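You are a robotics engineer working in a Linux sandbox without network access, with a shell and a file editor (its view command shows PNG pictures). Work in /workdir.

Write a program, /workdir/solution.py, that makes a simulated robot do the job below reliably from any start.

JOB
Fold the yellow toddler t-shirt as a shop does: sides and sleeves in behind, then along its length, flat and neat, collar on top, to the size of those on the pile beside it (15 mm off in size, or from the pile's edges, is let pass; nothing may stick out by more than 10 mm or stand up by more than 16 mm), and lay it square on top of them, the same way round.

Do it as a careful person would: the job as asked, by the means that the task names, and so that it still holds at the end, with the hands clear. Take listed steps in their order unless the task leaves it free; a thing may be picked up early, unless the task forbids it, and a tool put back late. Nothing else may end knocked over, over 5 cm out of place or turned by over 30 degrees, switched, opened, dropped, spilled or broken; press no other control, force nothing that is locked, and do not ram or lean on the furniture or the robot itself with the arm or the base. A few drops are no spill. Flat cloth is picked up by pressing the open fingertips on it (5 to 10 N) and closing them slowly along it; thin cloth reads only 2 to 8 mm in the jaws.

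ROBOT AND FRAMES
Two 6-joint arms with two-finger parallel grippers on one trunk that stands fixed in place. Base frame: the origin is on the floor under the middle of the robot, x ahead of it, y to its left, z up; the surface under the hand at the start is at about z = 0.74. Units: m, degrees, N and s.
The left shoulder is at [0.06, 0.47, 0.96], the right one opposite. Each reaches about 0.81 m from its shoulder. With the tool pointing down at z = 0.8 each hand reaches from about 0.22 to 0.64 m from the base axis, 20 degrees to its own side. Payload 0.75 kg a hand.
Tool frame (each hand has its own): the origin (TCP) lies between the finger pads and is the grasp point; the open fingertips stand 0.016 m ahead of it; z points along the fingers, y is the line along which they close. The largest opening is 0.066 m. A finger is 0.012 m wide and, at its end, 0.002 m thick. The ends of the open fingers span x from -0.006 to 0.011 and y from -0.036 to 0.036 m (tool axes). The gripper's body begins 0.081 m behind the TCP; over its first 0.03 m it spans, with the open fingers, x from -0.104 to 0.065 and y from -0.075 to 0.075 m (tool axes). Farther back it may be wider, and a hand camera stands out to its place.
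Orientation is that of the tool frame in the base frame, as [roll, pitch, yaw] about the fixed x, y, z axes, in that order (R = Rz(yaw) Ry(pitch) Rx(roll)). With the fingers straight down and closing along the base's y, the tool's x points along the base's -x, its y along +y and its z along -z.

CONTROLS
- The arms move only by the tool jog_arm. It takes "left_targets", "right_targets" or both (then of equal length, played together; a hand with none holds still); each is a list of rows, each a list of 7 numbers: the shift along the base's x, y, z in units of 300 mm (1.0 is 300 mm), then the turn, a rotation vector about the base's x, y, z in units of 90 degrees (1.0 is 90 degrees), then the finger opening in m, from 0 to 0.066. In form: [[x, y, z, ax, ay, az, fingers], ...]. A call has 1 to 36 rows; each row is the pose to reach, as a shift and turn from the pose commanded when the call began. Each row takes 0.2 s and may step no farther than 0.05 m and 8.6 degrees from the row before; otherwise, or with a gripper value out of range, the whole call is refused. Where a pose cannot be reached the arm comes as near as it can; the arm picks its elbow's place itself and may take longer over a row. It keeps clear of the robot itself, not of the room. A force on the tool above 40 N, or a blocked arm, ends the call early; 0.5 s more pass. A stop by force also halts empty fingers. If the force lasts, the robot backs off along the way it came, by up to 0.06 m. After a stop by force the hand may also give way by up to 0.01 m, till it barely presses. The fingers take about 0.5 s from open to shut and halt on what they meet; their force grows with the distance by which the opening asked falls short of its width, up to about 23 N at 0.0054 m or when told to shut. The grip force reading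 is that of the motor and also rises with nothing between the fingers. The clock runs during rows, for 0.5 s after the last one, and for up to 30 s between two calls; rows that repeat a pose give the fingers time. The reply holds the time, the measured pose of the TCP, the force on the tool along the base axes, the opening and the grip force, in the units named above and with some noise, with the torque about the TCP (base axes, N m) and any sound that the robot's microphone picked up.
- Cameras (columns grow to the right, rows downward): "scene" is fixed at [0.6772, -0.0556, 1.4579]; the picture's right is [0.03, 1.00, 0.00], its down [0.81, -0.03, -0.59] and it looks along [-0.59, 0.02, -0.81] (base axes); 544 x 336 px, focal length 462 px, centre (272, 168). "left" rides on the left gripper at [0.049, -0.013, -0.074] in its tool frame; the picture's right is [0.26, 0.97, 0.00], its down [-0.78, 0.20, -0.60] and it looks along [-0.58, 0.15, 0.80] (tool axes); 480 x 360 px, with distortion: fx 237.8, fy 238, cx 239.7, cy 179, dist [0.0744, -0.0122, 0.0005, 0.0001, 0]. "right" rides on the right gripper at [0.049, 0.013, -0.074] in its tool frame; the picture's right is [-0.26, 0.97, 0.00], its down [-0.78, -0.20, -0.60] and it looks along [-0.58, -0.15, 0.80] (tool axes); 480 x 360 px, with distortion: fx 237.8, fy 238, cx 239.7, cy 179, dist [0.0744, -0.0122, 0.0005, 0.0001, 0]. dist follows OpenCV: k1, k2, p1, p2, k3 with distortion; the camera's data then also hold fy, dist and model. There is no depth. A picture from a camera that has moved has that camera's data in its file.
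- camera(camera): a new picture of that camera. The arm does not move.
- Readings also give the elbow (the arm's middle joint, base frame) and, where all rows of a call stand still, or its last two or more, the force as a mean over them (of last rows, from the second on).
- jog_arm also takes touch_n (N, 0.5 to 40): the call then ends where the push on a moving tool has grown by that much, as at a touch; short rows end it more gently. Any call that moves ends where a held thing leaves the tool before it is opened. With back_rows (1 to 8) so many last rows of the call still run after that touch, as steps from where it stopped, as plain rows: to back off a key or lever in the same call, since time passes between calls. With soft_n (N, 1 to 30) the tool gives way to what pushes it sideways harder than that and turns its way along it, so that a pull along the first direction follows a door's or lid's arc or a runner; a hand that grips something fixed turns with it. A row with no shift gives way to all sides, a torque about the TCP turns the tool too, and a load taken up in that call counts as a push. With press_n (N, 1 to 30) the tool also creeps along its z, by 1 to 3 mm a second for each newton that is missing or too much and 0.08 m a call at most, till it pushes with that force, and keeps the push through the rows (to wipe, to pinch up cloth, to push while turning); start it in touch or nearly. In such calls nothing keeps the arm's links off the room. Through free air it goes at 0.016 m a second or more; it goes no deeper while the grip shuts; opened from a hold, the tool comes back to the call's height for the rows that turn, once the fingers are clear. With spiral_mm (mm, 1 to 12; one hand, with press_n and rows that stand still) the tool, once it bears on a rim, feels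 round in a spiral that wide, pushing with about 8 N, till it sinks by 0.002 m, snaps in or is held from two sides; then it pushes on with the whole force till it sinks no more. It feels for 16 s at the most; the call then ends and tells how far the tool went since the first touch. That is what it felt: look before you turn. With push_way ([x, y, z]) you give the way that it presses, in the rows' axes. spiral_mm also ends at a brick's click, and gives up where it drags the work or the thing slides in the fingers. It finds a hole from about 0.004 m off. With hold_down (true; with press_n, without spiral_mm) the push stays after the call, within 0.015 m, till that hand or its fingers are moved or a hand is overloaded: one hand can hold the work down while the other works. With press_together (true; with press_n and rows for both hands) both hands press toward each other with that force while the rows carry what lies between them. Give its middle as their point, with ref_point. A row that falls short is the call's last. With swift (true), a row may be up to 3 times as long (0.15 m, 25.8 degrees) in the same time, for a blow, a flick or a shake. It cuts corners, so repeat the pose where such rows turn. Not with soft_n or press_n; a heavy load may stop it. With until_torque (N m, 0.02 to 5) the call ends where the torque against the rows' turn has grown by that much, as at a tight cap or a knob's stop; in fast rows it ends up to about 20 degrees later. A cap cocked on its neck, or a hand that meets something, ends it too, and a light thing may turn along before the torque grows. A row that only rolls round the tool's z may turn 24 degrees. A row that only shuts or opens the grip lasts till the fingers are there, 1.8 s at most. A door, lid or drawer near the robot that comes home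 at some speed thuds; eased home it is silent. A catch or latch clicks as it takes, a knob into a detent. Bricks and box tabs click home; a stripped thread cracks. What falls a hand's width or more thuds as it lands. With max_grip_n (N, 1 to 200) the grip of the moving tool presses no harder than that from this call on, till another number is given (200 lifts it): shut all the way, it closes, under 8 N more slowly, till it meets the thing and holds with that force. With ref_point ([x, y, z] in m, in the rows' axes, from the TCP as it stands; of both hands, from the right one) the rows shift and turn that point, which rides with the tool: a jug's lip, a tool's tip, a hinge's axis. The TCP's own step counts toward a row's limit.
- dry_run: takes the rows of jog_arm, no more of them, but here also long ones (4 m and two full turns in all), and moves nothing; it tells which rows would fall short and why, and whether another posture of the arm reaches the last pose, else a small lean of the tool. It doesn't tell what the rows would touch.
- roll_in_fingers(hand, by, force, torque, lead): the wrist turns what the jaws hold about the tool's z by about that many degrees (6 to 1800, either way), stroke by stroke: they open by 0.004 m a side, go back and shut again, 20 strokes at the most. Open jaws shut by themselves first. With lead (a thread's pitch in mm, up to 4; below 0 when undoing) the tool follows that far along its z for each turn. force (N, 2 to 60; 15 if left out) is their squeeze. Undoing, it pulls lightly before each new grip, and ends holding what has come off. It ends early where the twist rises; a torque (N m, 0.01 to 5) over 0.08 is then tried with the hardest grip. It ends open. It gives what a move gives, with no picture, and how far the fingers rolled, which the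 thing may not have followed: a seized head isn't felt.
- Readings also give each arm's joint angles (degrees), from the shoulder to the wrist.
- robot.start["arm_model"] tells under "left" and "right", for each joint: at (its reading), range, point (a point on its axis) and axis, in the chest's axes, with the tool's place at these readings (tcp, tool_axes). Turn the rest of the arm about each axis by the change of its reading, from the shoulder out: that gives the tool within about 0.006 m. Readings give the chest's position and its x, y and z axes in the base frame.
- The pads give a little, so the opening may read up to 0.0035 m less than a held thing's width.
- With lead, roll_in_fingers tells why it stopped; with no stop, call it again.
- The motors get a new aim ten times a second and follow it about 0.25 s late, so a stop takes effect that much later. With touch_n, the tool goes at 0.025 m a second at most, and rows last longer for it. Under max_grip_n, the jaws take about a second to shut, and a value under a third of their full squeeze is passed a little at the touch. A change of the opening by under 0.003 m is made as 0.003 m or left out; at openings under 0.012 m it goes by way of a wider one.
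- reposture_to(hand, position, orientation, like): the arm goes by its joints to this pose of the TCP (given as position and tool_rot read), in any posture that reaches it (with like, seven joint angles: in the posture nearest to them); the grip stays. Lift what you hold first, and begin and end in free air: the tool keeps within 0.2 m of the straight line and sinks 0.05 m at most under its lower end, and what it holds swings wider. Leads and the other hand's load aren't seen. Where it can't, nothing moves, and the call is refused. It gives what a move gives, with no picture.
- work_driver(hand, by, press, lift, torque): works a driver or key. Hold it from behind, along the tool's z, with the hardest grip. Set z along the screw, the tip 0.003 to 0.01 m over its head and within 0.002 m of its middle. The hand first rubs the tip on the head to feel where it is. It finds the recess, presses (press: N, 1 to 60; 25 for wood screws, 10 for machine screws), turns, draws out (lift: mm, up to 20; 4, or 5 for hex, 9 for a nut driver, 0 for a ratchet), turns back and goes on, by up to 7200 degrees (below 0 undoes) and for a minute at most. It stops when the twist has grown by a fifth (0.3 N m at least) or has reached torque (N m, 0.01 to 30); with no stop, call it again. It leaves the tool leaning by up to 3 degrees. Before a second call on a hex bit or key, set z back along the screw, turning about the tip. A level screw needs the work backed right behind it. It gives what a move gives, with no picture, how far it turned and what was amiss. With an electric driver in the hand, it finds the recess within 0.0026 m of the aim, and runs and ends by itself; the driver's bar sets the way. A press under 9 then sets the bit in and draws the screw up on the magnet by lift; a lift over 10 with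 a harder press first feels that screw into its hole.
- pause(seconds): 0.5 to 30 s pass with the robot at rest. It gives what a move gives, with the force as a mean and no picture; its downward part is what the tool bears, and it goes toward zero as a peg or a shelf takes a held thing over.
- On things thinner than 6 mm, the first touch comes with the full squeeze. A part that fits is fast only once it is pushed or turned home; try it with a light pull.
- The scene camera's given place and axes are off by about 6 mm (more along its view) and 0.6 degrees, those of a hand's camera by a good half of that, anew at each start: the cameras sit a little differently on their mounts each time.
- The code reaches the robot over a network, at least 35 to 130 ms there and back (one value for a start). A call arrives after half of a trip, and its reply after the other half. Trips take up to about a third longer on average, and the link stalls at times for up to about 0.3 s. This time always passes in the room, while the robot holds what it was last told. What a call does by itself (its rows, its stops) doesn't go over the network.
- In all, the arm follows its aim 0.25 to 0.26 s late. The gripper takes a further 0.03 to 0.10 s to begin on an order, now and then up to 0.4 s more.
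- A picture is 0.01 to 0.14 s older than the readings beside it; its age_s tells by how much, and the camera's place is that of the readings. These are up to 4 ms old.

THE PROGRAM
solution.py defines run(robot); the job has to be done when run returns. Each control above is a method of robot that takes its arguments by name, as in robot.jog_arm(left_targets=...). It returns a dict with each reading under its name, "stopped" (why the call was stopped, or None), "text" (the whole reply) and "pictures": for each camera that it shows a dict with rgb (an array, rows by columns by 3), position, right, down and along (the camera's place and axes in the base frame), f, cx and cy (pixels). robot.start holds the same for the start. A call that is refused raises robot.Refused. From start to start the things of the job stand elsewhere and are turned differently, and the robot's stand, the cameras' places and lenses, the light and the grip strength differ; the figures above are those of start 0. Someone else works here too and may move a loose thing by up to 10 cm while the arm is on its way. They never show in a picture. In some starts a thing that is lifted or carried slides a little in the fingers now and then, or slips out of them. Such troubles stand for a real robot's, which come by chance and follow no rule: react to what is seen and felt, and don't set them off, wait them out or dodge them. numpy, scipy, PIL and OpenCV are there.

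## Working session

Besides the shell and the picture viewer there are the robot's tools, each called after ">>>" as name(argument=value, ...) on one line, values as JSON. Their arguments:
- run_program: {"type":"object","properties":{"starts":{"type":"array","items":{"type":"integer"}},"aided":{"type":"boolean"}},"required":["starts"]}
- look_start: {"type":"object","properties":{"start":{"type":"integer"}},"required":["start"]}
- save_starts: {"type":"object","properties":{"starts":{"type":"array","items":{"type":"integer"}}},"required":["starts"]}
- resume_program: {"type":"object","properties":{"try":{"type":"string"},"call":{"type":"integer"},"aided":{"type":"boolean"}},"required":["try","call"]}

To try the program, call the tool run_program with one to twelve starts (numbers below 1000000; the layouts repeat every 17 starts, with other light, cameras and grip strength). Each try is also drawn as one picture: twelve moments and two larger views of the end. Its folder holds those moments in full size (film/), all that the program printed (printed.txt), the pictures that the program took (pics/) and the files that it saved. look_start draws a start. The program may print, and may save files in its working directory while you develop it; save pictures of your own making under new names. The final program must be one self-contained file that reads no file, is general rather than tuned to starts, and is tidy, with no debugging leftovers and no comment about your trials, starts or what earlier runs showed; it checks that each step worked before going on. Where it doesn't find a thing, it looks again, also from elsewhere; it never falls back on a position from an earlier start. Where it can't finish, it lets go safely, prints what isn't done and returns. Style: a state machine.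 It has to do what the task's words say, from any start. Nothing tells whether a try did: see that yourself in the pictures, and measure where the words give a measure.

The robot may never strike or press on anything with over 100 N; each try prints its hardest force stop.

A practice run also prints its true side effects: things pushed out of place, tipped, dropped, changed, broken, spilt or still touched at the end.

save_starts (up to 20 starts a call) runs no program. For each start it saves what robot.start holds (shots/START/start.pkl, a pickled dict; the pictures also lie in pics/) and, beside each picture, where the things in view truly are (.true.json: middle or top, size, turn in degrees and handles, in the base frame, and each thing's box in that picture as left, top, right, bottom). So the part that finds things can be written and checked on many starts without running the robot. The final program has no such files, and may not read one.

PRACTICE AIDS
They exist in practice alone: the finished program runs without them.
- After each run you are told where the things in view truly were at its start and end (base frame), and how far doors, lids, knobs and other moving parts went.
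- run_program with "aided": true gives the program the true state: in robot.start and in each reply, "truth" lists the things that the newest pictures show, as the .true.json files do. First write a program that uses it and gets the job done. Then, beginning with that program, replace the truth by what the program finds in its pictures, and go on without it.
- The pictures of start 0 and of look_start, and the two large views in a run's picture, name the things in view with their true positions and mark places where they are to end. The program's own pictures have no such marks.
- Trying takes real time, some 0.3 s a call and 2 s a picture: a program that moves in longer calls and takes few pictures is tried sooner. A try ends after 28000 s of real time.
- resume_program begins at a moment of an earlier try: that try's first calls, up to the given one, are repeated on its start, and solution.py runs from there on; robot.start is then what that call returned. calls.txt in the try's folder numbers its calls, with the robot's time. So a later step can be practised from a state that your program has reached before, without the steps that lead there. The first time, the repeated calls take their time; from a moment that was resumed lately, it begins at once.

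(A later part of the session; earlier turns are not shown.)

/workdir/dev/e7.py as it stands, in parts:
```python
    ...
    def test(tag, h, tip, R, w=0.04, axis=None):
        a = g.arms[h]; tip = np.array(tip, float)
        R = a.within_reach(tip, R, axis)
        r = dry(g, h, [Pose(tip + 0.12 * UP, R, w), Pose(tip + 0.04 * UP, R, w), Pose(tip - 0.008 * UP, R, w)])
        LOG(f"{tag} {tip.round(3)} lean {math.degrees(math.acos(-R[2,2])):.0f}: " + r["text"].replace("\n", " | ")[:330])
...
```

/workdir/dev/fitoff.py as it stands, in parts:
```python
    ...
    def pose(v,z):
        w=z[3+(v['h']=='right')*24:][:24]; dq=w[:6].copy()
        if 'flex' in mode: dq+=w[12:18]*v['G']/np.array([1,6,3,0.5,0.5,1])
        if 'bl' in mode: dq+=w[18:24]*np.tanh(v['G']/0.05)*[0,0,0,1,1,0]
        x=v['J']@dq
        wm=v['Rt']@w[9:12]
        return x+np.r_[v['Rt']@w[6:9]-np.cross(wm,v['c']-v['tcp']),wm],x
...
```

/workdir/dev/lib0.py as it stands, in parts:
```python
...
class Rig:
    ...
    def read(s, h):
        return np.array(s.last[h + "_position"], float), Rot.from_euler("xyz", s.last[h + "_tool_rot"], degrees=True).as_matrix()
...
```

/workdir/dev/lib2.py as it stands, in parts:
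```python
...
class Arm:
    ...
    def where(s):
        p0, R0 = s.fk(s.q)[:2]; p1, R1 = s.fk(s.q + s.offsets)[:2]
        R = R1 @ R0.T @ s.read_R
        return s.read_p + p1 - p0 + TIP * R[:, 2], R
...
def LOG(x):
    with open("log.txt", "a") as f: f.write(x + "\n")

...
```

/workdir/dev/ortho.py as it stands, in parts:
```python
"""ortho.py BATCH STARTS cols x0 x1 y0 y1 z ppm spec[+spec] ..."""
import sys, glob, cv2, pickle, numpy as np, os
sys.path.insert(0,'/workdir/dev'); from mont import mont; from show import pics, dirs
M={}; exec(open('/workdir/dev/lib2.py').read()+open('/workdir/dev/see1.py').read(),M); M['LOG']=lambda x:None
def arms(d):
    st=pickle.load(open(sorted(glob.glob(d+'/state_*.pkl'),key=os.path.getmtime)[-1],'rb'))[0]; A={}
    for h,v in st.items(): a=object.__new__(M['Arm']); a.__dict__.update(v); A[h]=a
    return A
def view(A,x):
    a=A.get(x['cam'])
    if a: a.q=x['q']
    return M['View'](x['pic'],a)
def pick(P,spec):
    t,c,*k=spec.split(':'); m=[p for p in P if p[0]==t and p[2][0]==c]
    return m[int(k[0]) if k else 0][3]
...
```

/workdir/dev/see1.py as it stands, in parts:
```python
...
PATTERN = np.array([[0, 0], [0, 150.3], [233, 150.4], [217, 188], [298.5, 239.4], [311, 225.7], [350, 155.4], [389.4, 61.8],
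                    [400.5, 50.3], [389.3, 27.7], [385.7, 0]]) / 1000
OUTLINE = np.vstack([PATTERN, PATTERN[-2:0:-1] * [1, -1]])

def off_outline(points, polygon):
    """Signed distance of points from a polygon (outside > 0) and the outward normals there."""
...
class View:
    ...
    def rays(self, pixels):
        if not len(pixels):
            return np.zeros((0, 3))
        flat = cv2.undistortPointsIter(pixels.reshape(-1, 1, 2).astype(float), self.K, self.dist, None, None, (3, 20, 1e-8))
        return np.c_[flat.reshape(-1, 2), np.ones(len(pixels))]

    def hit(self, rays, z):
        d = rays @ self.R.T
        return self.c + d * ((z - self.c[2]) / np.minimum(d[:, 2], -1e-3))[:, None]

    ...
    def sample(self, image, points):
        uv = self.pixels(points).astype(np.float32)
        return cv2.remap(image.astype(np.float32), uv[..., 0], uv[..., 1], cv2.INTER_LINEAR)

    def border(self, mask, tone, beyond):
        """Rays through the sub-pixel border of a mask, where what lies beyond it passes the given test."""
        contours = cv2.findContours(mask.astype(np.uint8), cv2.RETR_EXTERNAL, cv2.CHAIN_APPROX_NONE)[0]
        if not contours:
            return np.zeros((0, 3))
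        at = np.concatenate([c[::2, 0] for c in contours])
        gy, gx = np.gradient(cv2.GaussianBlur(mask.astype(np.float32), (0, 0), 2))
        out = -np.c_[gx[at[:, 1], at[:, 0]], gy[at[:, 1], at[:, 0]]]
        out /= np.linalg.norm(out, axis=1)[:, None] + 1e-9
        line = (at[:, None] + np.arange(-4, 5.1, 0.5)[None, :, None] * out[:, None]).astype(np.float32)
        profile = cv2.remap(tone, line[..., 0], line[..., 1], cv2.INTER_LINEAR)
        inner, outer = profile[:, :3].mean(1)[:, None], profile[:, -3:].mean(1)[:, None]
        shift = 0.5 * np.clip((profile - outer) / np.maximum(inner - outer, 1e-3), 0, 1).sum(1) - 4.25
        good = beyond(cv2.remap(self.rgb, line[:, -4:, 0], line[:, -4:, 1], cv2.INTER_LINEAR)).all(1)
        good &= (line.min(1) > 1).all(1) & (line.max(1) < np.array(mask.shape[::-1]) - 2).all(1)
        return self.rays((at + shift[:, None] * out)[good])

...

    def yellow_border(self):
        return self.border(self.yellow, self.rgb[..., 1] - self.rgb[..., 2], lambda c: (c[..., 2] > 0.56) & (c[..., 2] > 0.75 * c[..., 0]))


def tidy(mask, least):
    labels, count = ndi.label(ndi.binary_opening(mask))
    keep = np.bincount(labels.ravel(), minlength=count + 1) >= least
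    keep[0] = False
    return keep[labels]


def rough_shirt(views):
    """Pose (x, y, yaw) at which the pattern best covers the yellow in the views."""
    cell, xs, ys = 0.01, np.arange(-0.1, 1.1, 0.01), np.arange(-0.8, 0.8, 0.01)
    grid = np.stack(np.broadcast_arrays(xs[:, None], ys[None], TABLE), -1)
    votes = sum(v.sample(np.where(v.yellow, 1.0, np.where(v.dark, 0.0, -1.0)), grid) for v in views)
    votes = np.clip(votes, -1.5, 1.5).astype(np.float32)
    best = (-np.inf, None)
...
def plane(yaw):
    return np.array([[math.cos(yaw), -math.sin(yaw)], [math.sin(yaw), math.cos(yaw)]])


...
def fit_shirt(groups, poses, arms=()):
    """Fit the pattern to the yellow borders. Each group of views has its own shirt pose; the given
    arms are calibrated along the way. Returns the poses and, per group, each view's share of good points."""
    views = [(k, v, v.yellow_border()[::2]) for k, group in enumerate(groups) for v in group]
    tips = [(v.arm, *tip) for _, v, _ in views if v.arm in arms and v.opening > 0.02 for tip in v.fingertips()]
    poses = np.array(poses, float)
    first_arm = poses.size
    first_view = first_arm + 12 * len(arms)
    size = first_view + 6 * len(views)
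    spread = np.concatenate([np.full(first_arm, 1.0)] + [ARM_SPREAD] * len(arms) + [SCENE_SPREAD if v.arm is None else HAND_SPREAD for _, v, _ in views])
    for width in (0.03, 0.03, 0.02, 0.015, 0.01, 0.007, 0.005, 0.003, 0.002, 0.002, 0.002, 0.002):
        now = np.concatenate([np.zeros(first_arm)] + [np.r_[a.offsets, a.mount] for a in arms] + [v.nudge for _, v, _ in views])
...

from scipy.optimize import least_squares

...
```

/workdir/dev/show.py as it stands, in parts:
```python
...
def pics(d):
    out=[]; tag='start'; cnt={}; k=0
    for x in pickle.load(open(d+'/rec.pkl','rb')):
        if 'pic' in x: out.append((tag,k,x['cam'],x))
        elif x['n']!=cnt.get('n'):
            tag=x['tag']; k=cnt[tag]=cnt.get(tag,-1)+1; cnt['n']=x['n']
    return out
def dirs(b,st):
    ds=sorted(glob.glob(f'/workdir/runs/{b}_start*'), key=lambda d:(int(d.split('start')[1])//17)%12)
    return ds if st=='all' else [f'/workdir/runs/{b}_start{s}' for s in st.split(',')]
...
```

View /tmp/a.png

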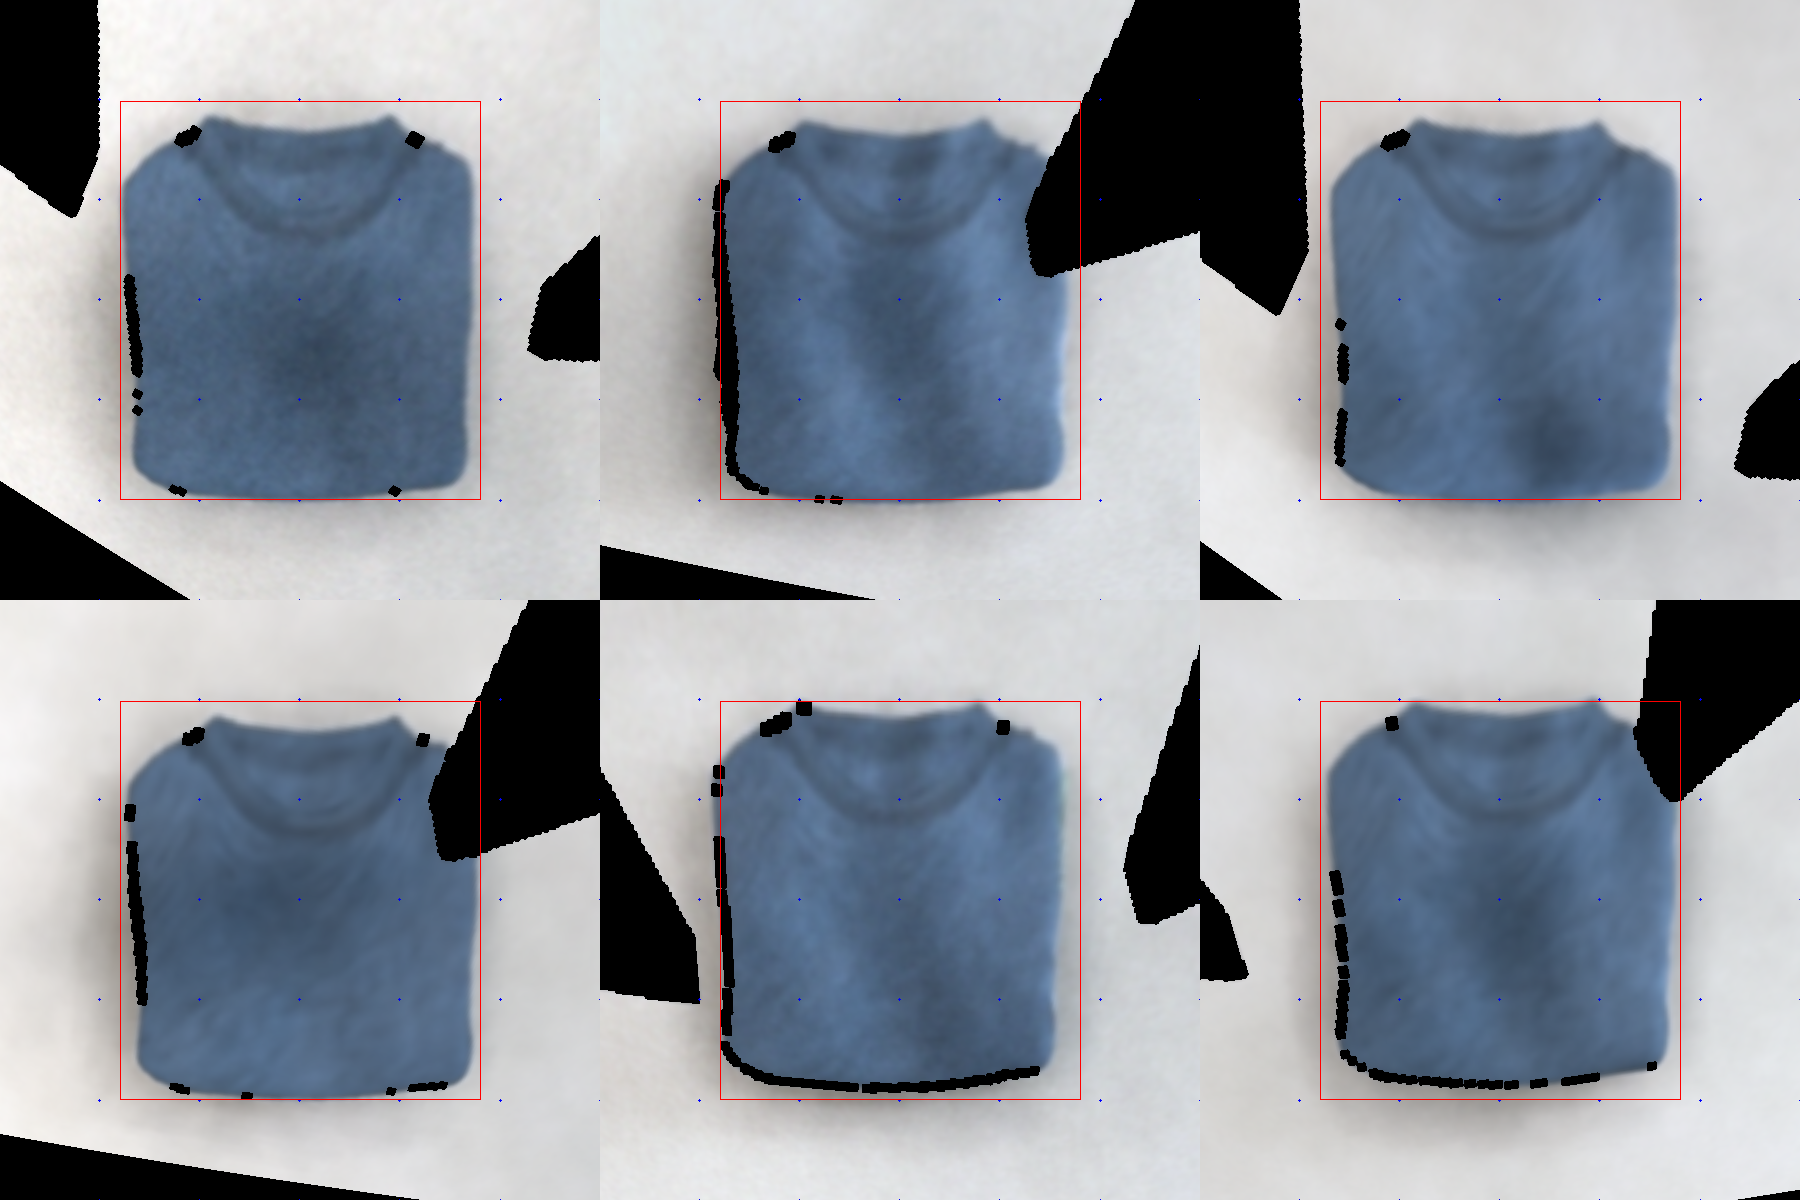

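```bash
cd /workdir/dev; cp see1.py see2.py; python3 - <<'E'
s=open('see2.py').read()
s=s[:s.index('from scipy.optimize')]
# borders now carry a second ray, one pixel farther out, for the edge's direction
s=s.replace('''        if not contours:
            return np.zeros((0, 3))
        at =''','''        if not contours:
            return np.zeros((2, 0, 3))
        at =''')
s=s.replace('''        return self.rays((at + shift[:, None] * out)[good])''','''        edge, along = (at + shift[:, None] * out)[good], out[good, ::-1] * [-1, 1]
        return np.array([self.rays(edge), self.rays(edge + along)])''')
s=s.replace('''"""Rays through the sub-pixel border of a mask, where what lies beyond it passes the given test."""
        contours''','''"""Rays through the border of a mask where the table lies beyond it, and rays a pixel farther along it."""
        contours''').replace('def border(self, mask, tone, beyond)','def border(self, mask, tone)')
s=s.replace('''        good = beyond(cv2.remap(self.rgb, line[:, -4:, 0], line[:, -4:, 1], cv2.INTER_LINEAR)).all(1)
''','''        beyond = cv2.remap(self.rgb, line[:, -4:, 0], line[:, -4:, 1], cv2.INTER_LINEAR)
        good = ((beyond.min(2) > 0.5) & (beyond.min(2) > 0.75 * beyond.max(2))).all(1)
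''')
a=s.index('    def yellow_border'); b=s.index('def tidy')
s=s[:a]+'''    def yellow_border(self):
        return self.border(self.yellow, self.rgb[..., 1] - self.rgb[..., 2])

    def blue_border(self):
        return self.border(self.blue, -self.rgb[..., 0])

    def edges(self, border, z, radius=0.0):
        """Rows of x, y and the outward normal along an edge that is rounded about the height z."""
        points, ahead = self.hit(border[0], z), self.hit(border[1], z)
        normal = (ahead - points)[:, 1::-1] * [-1, 1]
        normal /= np.linalg.norm(normal, axis=1)[:, None] + 1e-12
        slant = ((points - self.c)[:, :2] * normal).sum(1) / (self.c[2] - z)
        rows = np.c_[points[:, :2] - normal * radius * (np.hypot(1, slant) - 1)[:, None], normal]
        return rows[np.linalg.norm(points - self.c, axis=1) < 3 * (self.c[2] - z)]


'''+s[b:]
s=s.replace('v.yellow_border()[::2]','v.yellow_border()[0, ::2]')
s+='''def match(edges, polygon, pose):
    """How far each edge point lies outside the polygon at that pose, and whether it faces the same way."""
    turn = plane(pose[2])
    miss, normal = off_outline((edges[:, :2] - pose[:2]) @ turn, polygon)
    return miss, (normal * (edges[:, 2:] @ turn)).sum(1) > 0.7


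def fit_outline(edges, shape, guess, slack, search=0.0):
    """Fit x, y, yaw and the sizes of shape(*sizes) to edge points, after a search of shifts up to the given one.
    Returns them with the edge points that agree."""
    guess, slack = np.array(guess, float), np.array(slack, float)
    p = guess.copy()
    if len(edges) < 10:
        return p, edges[:0]
    if search:
        few, polygon = edges[::1 + len(edges) // 80], shape(*p[3:])
        steps = np.arange(-round(search / 0.008), round(search / 0.008) + 1) * 0.008
        shifts = np.stack(np.meshgrid(steps, steps, [0], [0], [0])[:4], -1).reshape(-1, 4)
        miss, same = match((few - shifts[:, None]).reshape(-1, 4), polygon, p)
        score = (same * np.exp(-(miss / 0.007) ** 2)).reshape(len(shifts), -1).mean(1)
        p[:2] += shifts[np.argmax(score - 0.05 * (shifts ** 2).sum(1) / search ** 2), :2]
    for width in (0.015, 0.012, 0.008, 0.006, 0.004, 0.004, 0.003):
        miss, same = match(edges, shape(*p[3:]), p)
        J = np.array([match(edges, shape(*q[3:]), q)[0] - miss for q in p + 1e-5 * np.eye(len(p))]).T.clip(-2e-5, 2e-5) / 1e-5
        weight = same * (1 + (miss / width) ** 2) ** -2 / (0.004 ** 2 + width ** 2)
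        p -= np.linalg.solve(J.T @ (J * weight[:, None]) + np.diag(slack ** -2), J.T @ (miss * weight) + (p - guess) / slack ** 2)
    miss, same = match(edges, shape(*p[3:]), p)
    return p, edges[same & (abs(miss) < 0.004)]


def half_outline(hem=None, top=None):
    """One side of the shirt: flat, or folded in along a line at these distances from the middle."""
    if hem is None:
        return PATTERN
    shoulder = np.interp(top, PATTERN[7:5:-1, 1], PATTERN[7:5:-1, 0])
    return np.vstack([[[0, 0], [0, hem], [shoulder, top]], PATTERN[7:]])


def joined(left, right):
    return np.vstack([left, right[-2:0:-1] * [1, -1]])


def strip_outline(left_hem, left_top, right_hem, right_top, short=0.0):
    """The shirt with both sides in, less a length at its lower end; the origin stays at the hem."""
    polygon = joined(half_outline(left_hem, left_top), half_outline(right_hem, right_top))
    polygon[polygon[:, 0] == 0, 0] = short
    return polygon


def pack_outline(length, width):
    """A folded shirt about its middle, the collar ahead."""
    half = half_outline(width / 2, width / 2)[2:] - [LENGTH - length / 2, 0]
    half = np.vstack([[[-length / 2, 0], [-length / 2, width / 2 - 0.02], [0.01 - length / 2, width / 2]], half])
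    return joined(half, half)


def patch_middle(views, colour, z):
    """Middle and area of the largest patch of a colour, seen as lying at the height z."""
    xs, ys = np.arange(0.0, 1.0, 0.005), np.arange(-0.9, 0.9, 0.005)
    grid = np.stack(np.broadcast_arrays(xs[:, None], ys[None], z), -1)
    votes = sum(v.sample(np.where(getattr(v, colour), 1.0, np.where(v.dark, 0.0, -0.9)), grid)
                * (np.linalg.norm(grid - v.c, axis=-1) < 2.5 * (v.c[2] - z)) for v in views)
    labels, count = ndi.label(votes > 0)
    if not count:
        return None, 0.0
    patch = labels == 1 + np.bincount(labels.ravel())[1:].argmax()
    return grid[patch].mean(0)[:2], patch.sum() * 0.005 ** 2


def fit_pack(edges, middle, size=(0.195, 0.176)):
    """Fit a folded shirt that may be turned any way: x, y, yaw, length, width, and the edge points that agree."""
    edges = edges[np.linalg.norm(edges[:, :2] - middle, axis=1) < 0.18]
    yaw = np.angle(((edges[:, 2] + 1j * edges[:, 3]) ** 4).sum()) / 4
    fits = [fit_outline(edges, pack_outline, [*middle, yaw + k * math.pi / 2, *size], [0.05, 0.05, 0.2, 0.01, 0.01]) for k in (0, 1, -1, 2)]
    return max(fits, key=lambda f: np.exp(-(match(f[1], pack_outline(*f[0][3:]), f[0])[0] / 0.003) ** 2).sum())
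'''
s=s.replace('OUTLINE = np.vstack','LENGTH = PATTERN[:, 0].max()\nOUTLINE = np.vstack')
open('see2.py','w').write(s)
s=open('ortho.py').read().replace('see1.py','see2.py'); open('ortho.py','w').write(s)
E
cat > t7.py <<'E'
import sys; sys.path.insert(0,'/workdir/dev')
from show import *; from ortho import *
import time, math
globals().update({k:v for k,v in M.items() if k not in globals()})
def tr(x,name):
    t=x['truth']; t=t['things'] if isinstance(t,dict) else t; return [q for q in t if name in q['name']][0]
np.set_printoptions(suppress=True,linewidth=200)
for d in dirs('012','all'):
    P=pics(d); A=arms(d); print(d[-3:])
    V=[view(A,pick(P,s)) for s in (':r:0',':r:1')]; B=tr(pick(P,':r:1'),'blue'); t=time.time()
    mid,area=patch_middle(V,'blue',0.77); E=np.concatenate([v.edges(v.blue_border(),0.771,0.008) for v in V]); p,ok=fit_pack(E,mid)
    print('  pile',(1000*(p[:2]-B['centre'][:2])).round(1),round(math.degrees(p[2])-B['yaw']-90,1),(1000*p[3:]).round(),len(ok),len(E),round(area,3),round(time.time()-t,2))
    V=[view(A,pick(P,s)) for s in ('view:l:-4','view:r:-4','view:l:-3','view:r:-3')]; T0=tr(pick(P,'view:l:-4'),'yellow'); t=time.time()
    E=np.concatenate([v.edges(v.yellow_border(),0.746,0.005) for v in V]); p,ok=fit_outline(E,strip_outline,[0.275,0,0,0.085,0.085,0.085,0.085,0],[0.05,0.05,0.2,0.01,0.01,0.01,0.01,0.005],0.04)
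    neck=p[:2]+plane(p[2])@[0.3878,0]
    print('  strip',(1000*(neck-T0['neck'][:2])).round(1),round(math.degrees(p[2]),1),(1000*p[3:]).round(),len(ok),len(E),round(time.time()-t,2))
    try: V=[view(A,pick(P,s)) for s in ('pull:l','pull:r')]
    except IndexError: continue
    T1=tr(pick(P,'pull:l'),'yellow'); E=np.concatenate([v.edges(v.yellow_border(),0.746,0.005) for v in V]); at=neck+[-0.045,0]
    E=E[np.linalg.norm(E[:,:2]-at,axis=1)<0.13]; poly=strip_outline(*p[3:])-[0.3878,0]
    q,ok=fit_outline(E,lambda:poly,[*at,p[2]],[0.03,0.02,0.05],0.04)
    print('  collar',(1000*(q[:2]-T1['neck'][:2])).round(1),round(math.degrees(q[2]),1),len(ok),len(E))
E
python3 t7.py
```

```text
409
  pile [-8.   4.4] 88.6 [182. 185.] 296 371 0.03 0.1
  strip [-3.6  3.9] -3.2 [76. 84. 88. 78. 10.] 584 750 0.07
425
  pile [-6.8  9.8] 89.0 [181. 186.] 296 365 0.03 0.09
  strip [-6.5  6.2] 0.5 [86. 82. 95. 90.  7.] 478 628 0.06
  collar [-5.9  7.2] 0.3 205 234
445
  pile [-8.5  1.8] 87.8 [181. 185.] 275 350 0.03 0.09
  strip [-3.2 -3.9] -1.9 [65. 82. 69. 84.  8.] 703 760 0.06
  collar [-4.7 -3.2] -3.1 213 265
463
  pile [ 1.4 10.3] 88.9 [182. 182.] 291 353 0.027 0.08
  strip [-1.8 10.4] -6.0 [84. 74. 67. 78.  9.] 662 799 0.06
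  collar [-3.4 10.4] -6.3 153 215
481
  pile [-5.2  5.3] 88.5 [182. 185.] 314 385 0.03 0.09
  strip [-1.  -2.6] 6.7 [88. 81. 82. 84.  9.] 597 781 0.06
  collar [ 0.4 -1.9] 8.4 194 218
502
  pile [ 2.3 11.5] 88.7 [182. 186.] 312 388 0.031 0.1
  strip [1.3 4.2] -4.0 [85. 81. 77. 90. 11.] 599 795 0.07
517
  pile [-6.6  2.8] 87.6 [182. 183.] 242 293 0.025 0.08
  strip [-3.  -2.7] 0.7 [91. 79. 85. 82. 15.] 617 752 0.06
  collar [-2.6  1. ] 1.8 175 231
535
  pile [-1.5  9.6] 88.3 [183. 183.] 228 283 0.026 0.07
  strip [-6.4  8.9] 0.2 [75. 80. 66. 90. 12.] 624 768 0.05
  collar [-7.2 11.2] 1.1 182 271
556
  pile [-4.3  5.9] 88.0 [182. 185.] 297 374 0.029 0.09
  strip [-4.2  1.6] -2.5 [78. 87. 96. 85.  7.] 572 782 0.06
  collar [-4.3  1. ] -3.4 205 238
574
  pile [-7.   7.8] 89.1 [182. 186.] 304 374 0.03 0.09
  strip [-3.9  3.8] -4.7 [77. 91. 70. 78.  7.] 529 751 0.06
  collar [-5.  4.] -5.6 168 226
594
  pile [-4.3 11.1] 88.5 [182. 186.] 317 390 0.03 0.09
  strip [-4.6  7.2] 5.7 [85. 87. 80. 92.  5.] 466 807 0.07
  collar [-4.2  8. ] 0.6 144 148
605
  pile [2.9 4.4] 88.7 [180. 185.] 312 388 0.03 0.08
  strip [3.8 2.6] 3.0 [70. 86. 74. 91.  7.] 603 772 0.06
  collar [2.6 3.7] 2.1 171 253
```

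```bash
cd /workdir/dev; python3 - <<'E'
s=open('see2.py').read()
a=s.index('def pack_outline'); b=s.index('def patch_middle')
s=s[:a]+'''def pack_outline(length, width):
    """A folded shirt about its middle, the collar ahead."""
    return joined(FOLDED, FOLDED) * [length, width]


'''+s[b:]
s=s.replace('LENGTH = PATTERN','''# Half outline of a shirt folded as in a shop, in shares of its length and width.
FOLDED = np.array([[-0.5, 0], [-0.487, 0.29], [-0.455, 0.445], [-0.395, 0.48], [0.335, 0.5], [0.4, 0.43], [0.447, 0.315],
                   [0.5, 0.265], [0.47, 0.15], [0.46, 0]])
LENGTH = PATTERN''')
s=s.replace('''    return max(fits, key=lambda f: np.exp(-(match(f[1], pack_outline(*f[0][3:]), f[0])[0] / 0.003) ** 2).sum())''','''    scores = [np.exp(-(match(good, pack_outline(*p[3:]), p)[0] / 0.002) ** 2).sum() for p, good in fits]
    LOG(f"    turns {np.round(scores)}")
    return fits[np.argmax(scores)]''')
open('see2.py','w').write(s)
s=open('t7.py').read().replace("np.set_print","M['LOG']=print\nnp.set_print"); open('t7.py','w').write(s)
E
python3 t7.py | grep -E "pile|turns"
```

```text
    turns [274. 181. 166. 140.]
  pile [-3.6 -0.9] 0.2 [194. 173.] 365 371 0.03 0.11
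    turns [263. 175. 159. 132.]
  pile [-5.   3.3] 0.7 [193. 172.] 350 365 0.03 0.1
    turns [264. 193. 148. 158.]
  pile [-4.1 -3.6] -0.5 [193. 172.] 349 350 0.03 0.09
    turns [248. 182. 162. 181.]
  pile [3.5 4.1] 0.3 [193. 172.] 350 353 0.027 0.09
    turns [281. 195. 174. 150.]
  pile [-3.5 -1.2] 0.2 [193. 173.] 369 385 0.03 0.1
    turns [275. 190. 171. 156.]
  pile [3.6 4.8] 0.4 [194. 173.] 379 388 0.031 0.11
    turns [191. 159. 126. 146.]
  pile [-3.3 -2.5] -0.3 [194. 174.] 287 293 0.025 0.08
    turns [186. 152. 146. 127.]
  pile [-2.1  2.2] 0.3 [190. 174.] 279 283 0.026 0.08
    turns [258. 189. 163. 158.]
  pile [-4.9 -1. ] -0.2 [194. 173.] 374 374 0.029 0.12
    turns [271. 183. 167. 144.]
  pile [-2.9  2.4] 0.7 [194. 173.] 361 374 0.03 0.1
    turns [280. 203. 176. 163.]
  pile [-3.   4.2] 0.0 [194. 173.] 381 390 0.03 0.1
    turns [282. 192. 181. 148.]
  pile [ 2.8 -2.6] 0.4 [193. 171.] 387 388 0.03 0.11
```

```bash
cd /workdir/runs; for s in 425 481; do grep -A2 -E "edge (hover|press|shut)|length (press|shut)| lay\]| over\]| carry\]| lift\]" 012_start$s/log.txt | grep -v -E "TRUTH|^--|IK|NEAR|PINCH" | cut -c1-190; done; grep -A1 -E " arc\]| off\]| open\]" 012_start409/log.txt | grep -v "^--" | cut -c1-170
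```

```text
[107 length press] t=113.6 right hand out of reach, approached as far as the arm can: row 5 (row 5: the arm would meet the robot's body; short by 0.008 m and 0.0 degrees) | stopped in row 6 
    l tip=[0.2902, 0.0805, 0.7466] err=[11.8, 19.6, 0.8] rerr=[2.0, 0.7, 2.2] F=[-2.2, 7.6, 9.4] o=0.0384 g=0.9 q=[59, 31, 109, 2, 24, -31]
    r tip=[0.2919, -0.0762, 0.7526] err=[12.4, -13.0, 6.7] rerr=[-0.8, 0.8, -2.2] F=[1.9, -8.6, 4.8] o=0.0381 g=0.1 q=[59, 31, 109, 2, 24, -36]
[108 length press2] t=114.7 stopped in row 2 (right hand): the force on the tool passed its limit at 40 N (the readings are from after the stop) (hand on the other arm); the commanded pose i
    l tip=[0.2902, 0.0803, 0.7467] err=[11.8, 19.4, 0.9] rerr=[2.0, 0.6, 2.2] F=[-1.0, 1.3, 5.7] o=0.0384 g=1.2 q=[59, 31, 109, 2, 24, -31]
    r tip=[0.298, -0.0754, 0.7506] err=[18.5, -12.2, 4.8] rerr=[-0.2, -0.4, -2.3] F=[-0.1, -1.0, 0.7] o=0.0381 g=0.1 q=[58, 31, 109, 1, 23, -36]
[111 length shut] t=116.8 stopped in row 7 (left hand): the force on the tool passed its limit at 43 N (the readings are from after the stop) (hand on the other arm); the commanded pose is n
    l tip=[0.2875, 0.0785, 0.745] err=[-9.7, 17.5, 1.4] rerr=[1.8, 2.2, 2.5] F=[0.1, -0.2, 1.4] o=0.0037 g=0.7 q=[59, 32, 108, 5, 24, -33]
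    r tip=[0.3069, -0.0764, 0.7482] err=[8.5, -13.4, 4.7] rerr=[-0.3, -0.5, -0.7] F=[-0.2, -0.3, 1.2] o=0.0054 g=6.9 q=[57, 32, 108, 2, 23, -40]
[118 over] t=123.4 
    l tip=[0.583, 0.0594, 0.7724] err=[-0.3, 0.4, 2.4] rerr=[0.1, -0.1, -0.2] F=[-4.3, 1.4, 1.5] o=0.002 g=24.2 q=[29, 67, 38, 36, 58, -79]
    r tip=[0.5835, -0.0658, 0.7706] err=[-0.9, -0.7, 0.6] rerr=[0.1, 0.1, -0.1] F=[-3.5, -1.6, 0.9] o=0.0041 g=24.1 q=[29, 67, 39, 33, 58, -83]
[137 edge hover] t=139.4 
    r tip=[0.4487, -0.0102, 0.7922] err=[-2.5, 1.9, 0.1] rerr=[-0.0, -0.2, 0.4] F=[-2.7, -3.2, 0.2] o=0.0571 g=0.0 q=[51, 61, 39, -4, 76, -49]
[139 edge press] t=142.1 
    r tip=[0.4614, -0.0217, 0.7503] err=[4.3, -1.5, 5.2] rerr=[0.3, -0.5, -0.2] F=[-1.8, -0.4, 8.6] o=0.0564 g=0.0 q=[49, 64, 42, -4, 69, -50]
[140 edge press2] t=143.6 
    r tip=[0.4611, -0.0223, 0.7506] err=[4.1, -2.0, 5.5] rerr=[0.2, -0.4, -0.2] F=[2.5, 2.9, 7.8] o=0.0544 g=0.4 q=[49, 64, 42, -4, 70, -50]
[142 edge shut] t=146.3 
    r tip=[0.4845, -0.0135, 0.7529] err=[-0.4, 3.7, 9.8] rerr=[0.3, -0.3, 0.0] F=[-6.7, -4.9, 7.5] o=0.0085 g=22.3 q=[48, 66, 38, -4, 67, -51]
[147 lift] t=149.9 
    r tip=[0.5559, -0.0114, 0.9769] err=[1.5, -1.9, -6.3] rerr=[-0.6, 0.9, -0.4] F=[5.6, 5.1, 0.7] o=0.0082 g=21.4 q=[43, 47, 37, -2, 62, -56]
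[151 carry] t=157.8 
    r tip=[0.5797, -0.4742, 0.982] err=[2.0, -3.4, 2.0] rerr=[0.2, 0.5, -0.5] F=[-0.3, -0.3, -0.9] o=0.0075 g=19.6 q=[0, 36, 49, -2, 95, 91]
[154 lay] t=163.1 
    r tip=[0.403, -0.4596, 0.8025] err=[8.0, -1.6, 4.5] rerr=[-12.4, 1.4, 21.3] F=[3.6, 0.7, 0.5] o=0.0071 g=19.7 q=[5, 6, 145, -92, 3, 160]
[78 length press] t=74.4 stopped in row 7 (left hand): the force on the tool passed its limit at 42 N (the readings are from after the stop) (hand on the other arm); the commanded pose is no
    l tip=[0.3072, 0.0323, 0.7512] err=[14.9, 11.6, 5.3] rerr=[0.3, -0.1, 2.2] F=[-0.7, -0.4, 5.2] o=0.0379 g=0.6 q=[61, 37, 98, -4, 31, -17]
    r tip=[0.3199, -0.1167, 0.7487] err=[13.5, -14.2, 2.9] rerr=[-0.4, -0.0, -1.4] F=[-0.4, -0.8, -0.6] o=0.0382 g=0.1 q=[53, 30, 113, 10, 23, -58]
[79 length press2] t=75.4 
    l tip=[0.308, 0.0334, 0.7501] err=[15.7, 12.8, 4.2] rerr=[0.1, 0.4, 3.2] F=[-3.2, 24.8, 23.3] o=0.0384 g=0.7 q=[61, 37, 98, -3, 31, -17]
    r tip=[0.3249, -0.1142, 0.7464] err=[18.5, -11.7, 0.5] rerr=[0.4, -0.5, -2.4] F=[-4.8, -31.1, 21.2] o=0.0382 g=0.0 q=[52, 30, 113, 10, 21, -58]
[82 length shut] t=78.2 
    l tip=[0.3248, 0.0361, 0.7489] err=[13.8, 13.3, 5.3] rerr=[0.3, 0.4, 2.6] F=[-8.5, 26.1, 24.0] o=0.0051 g=31.3 q=[59, 38, 96, -2, 32, -20]
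    r tip=[0.3429, -0.1117, 0.744] err=[17.8, -11.3, 0.4] rerr=[0.3, -0.7, -1.5] F=[-7.5, -26.3, 19.1] o=0.0057 g=21.6 q=[50, 32, 110, 11, 23, -62]
[89 over] t=84.9 
    l tip=[0.5786, 0.0613, 0.7665] err=[-4.2, 1.0, -3.5] rerr=[0.4, 0.3, -0.5] F=[0.1, -0.1, 1.4] o=0.005 g=30.9 q=[29, 67, 40, 35, 60, -71]
    r tip=[0.5967, -0.0623, 0.7648] err=[-0.1, 0.6, -5.2] rerr=[-0.3, 0.1, 0.0] F=[-5.7, -3.7, 2.1] o=0.0054 g=20.8 q=[30, 68, 37, 32, 56, -91]
[108 edge hover] t=101.7 
    r tip=[0.4661, -0.0148, 0.7886] err=[0.3, 4.4, -4.2] rerr=[0.3, -0.5, -0.2] F=[-0.3, -1.4, 1.0] o=0.0457 g=0.1 q=[51, 62, 37, -9, 75, -48]
[110 edge press] t=103.8 
    r tip=[0.4725, -0.0221, 0.7481] err=[0.9, -2.8, 2.3] rerr=[-0.3, -0.1, -0.1] F=[-1.8, -1.9, 10.5] o=0.0459 g=0.4 q=[50, 65, 39, -9, 70, -48]
[111 edge press2] t=104.8 
    r tip=[0.4717, -0.0233, 0.7482] err=[0.1, -3.9, 2.4] rerr=[-0.5, 0.2, -0.1] F=[-2.1, -2.8, 4.8] o=0.0457 g=0.0 q=[50, 65, 39, -9, 71, -48]
[113 edge shut] t=107.5 
    r tip=[0.4913, -0.0161, 0.7487] err=[-2.9, 0.4, 5.7] rerr=[0.0, 0.3, 0.6] F=[-1.2, -0.5, 4.3] o=0.0089 g=22.0 q=[49, 65, 39, -8, 66, -50]
[118 lift] t=111.2 
    r tip=[0.5631, -0.012, 0.9765] err=[-0.6, -4.2, -6.5] rerr=[-1.0, 1.3, 0.4] F=[2.8, 3.1, -0.2] o=0.0085 g=21.7 q=[44, 47, 38, -3, 60, -57]
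[122 carry] t=119.4 
    r tip=[0.5731, -0.4735, 0.9794] err=[-0.1, -2.8, -0.6] rerr=[-0.0, 0.9, 0.2] F=[4.6, 0.3, -1.3] o=0.0078 g=19.0 q=[1, 34, 52, -4, 94, 94]
[125 lay] t=124.5 
    r tip=[0.3887, -0.4541, 0.8039] err=[4.6, -3.3, 5.9] rerr=[-15.5, 1.3, 26.4] F=[3.5, 0.2, 0.9] o=0.0076 g=19.2 q=[9, 5, 148, -108, 6, 173]
[30 arc] t=31.2 
    l tip=[0.2941, 0.0631, 0.7558] err=[1.4, -2.3, 0.8] rerr=[-0.3, -0.2, 0.2] F=[-0.6, 2.2, 2.0] o=0.0026 g=7.4 q=[60, 39, 90, 2, 50, 58]
[33 open] t=32.4 
    l tip=[0.2943, 0.0613, 0.7555] err=[1.6, -4.1, 0.5] rerr=[-0.5, -0.5, 0.2] F=[0.0, 2.0, 1.3] o=0.0156 g=0.1 q=[60, 39, 90, 1, 50, 59]
[34 off] t=34.1 
    l tip=[0.293, 0.028, 0.8229] err=[0.3, -2.4, -2.1] rerr=[-0.2, -0.4, 0.3] F=[-0.4, 0.2, -1.8] o=0.0156 g=0.0 q=[62, 37, 79, 1, 63, 61]
[44 arc] t=47.6 
    l tip=[0.5753, -0.0254, 0.7561] err=[2.6, -1.5, 2.1] rerr=[-0.3, -0.1, -0.5] F=[-0.1, -0.2, 1.3] o=0.0028 g=7.0 q=[43, 69, 37, 2, 38, 41]
[47 open] t=48.8 
    l tip=[0.5754, -0.0274, 0.7563] err=[2.8, -3.6, 2.3] rerr=[-0.3, -0.7, -0.6] F=[1.2, -0.6, 5.0] o=0.0195 g=0.0 q=[44, 69, 37, 2, 37, 41]
[48 off] t=50.6 
    l tip=[0.5737, -0.0532, 0.8175] err=[1.0, -4.3, -6.5] rerr=[0.1, 0.1, -0.5] F=[-0.1, -0.4, -1.4] o=0.0198 g=0.0 q=[45, 66, 34, 0, 39, 44]
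[60 arc] t=65.5 
    r tip=[0.2932, -0.0668, 0.7592] err=[0.5, -0.1, 4.2] rerr=[-0.2, -0.0, -0.7] F=[-0.6, -2.8, 2.0] o=0.002 g=33.2 q=[60, 38, 91, 0, 50, 60]
[63 open] t=66.9 
    r tip=[0.294, -0.0654, 0.7587] err=[1.4, 1.2, 3.7] rerr=[0.0, -0.2, -0.7] F=[-1.4, -3.0, 1.3] o=0.016 g=0.0 q=[60, 38, 91, 0, 50, 60]
[64 off] t=68.7 
    r tip=[0.2931, -0.0316, 0.8283] err=[0.4, 0.1, 3.3] rerr=[-0.3, -0.1, -0.5] F=[-1.0, 0.4, -1.7] o=0.016 g=0.1 q=[62, 36, 79, 0, 64, 62]
[74 arc] t=81.6 
    r tip=[0.5724, 0.0254, 0.7679] err=[-0.3, 3.2, 5.9] rerr=[0.4, -0.3, -0.0] F=[0.5, -0.8, 1.5] o=0.0027 g=12.0 q=[44, 67, 39, 0, 38, 43]
[77 open] t=82.6 
    r tip=[0.5721, 0.0251, 0.7641] err=[-0.6, 2.9, 2.1] rerr=[0.2, -0.6, -0.1] F=[2.1, 0.4, 1.2] o=0.0197 g=0.0 q=[44, 67, 39, -1, 37, 43]
[78 off] t=84.4 
    r tip=[0.5712, 0.0525, 0.8313] err=[-1.5, 5.3, -0.7] rerr=[0.3, -0.5, 0.4] F=[6.2, 5.3, -2.4] o=0.0197 g=0.1 q=[46, 63, 38, -2, 37, 46]
[102 open] t=107.4 
    l tip=[0.6339, 0.0457, 0.7742] err=[3.1, -3.4, 4.2] rerr=[-0.5, -1.2, 0.0] F=[-1.0, 0.3, 0.2] o=0.024 g=0.0 q=[30, 68, 37, 31, 41, -84]
[103 off] t=109.2 
    l tip=[0.6528, 0.0464, 0.8356] err=[2.1, -1.8, -4.4] rerr=[-0.3, -0.2, 0.1] F=[0.8, -0.5, -2.2] o=0.024 g=0.1 q=[29, 64, 37, 33, 42, -86]
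[137 open] t=144.6 
    r tip=[0.4014, -0.4344, 0.8028] err=[0.1, -1.5, 4.8] rerr=[0.3, -0.4, -0.0] F=[2.4, 1.1, -0.2] o=0.0499 g=0.0 q=[6, 15, 122, 0, 41, 77]
[138 off] t=146.3 
    r tip=[0.3734, -0.4417, 0.8705] err=[0.7, -0.1, 2.5] rerr=[0.4, -0.6, -0.3] F=[-1.0, 0.5, -1.7] o=0.0499 g=0.2 q=[5, 2, 124, 0, 52, 77]
```

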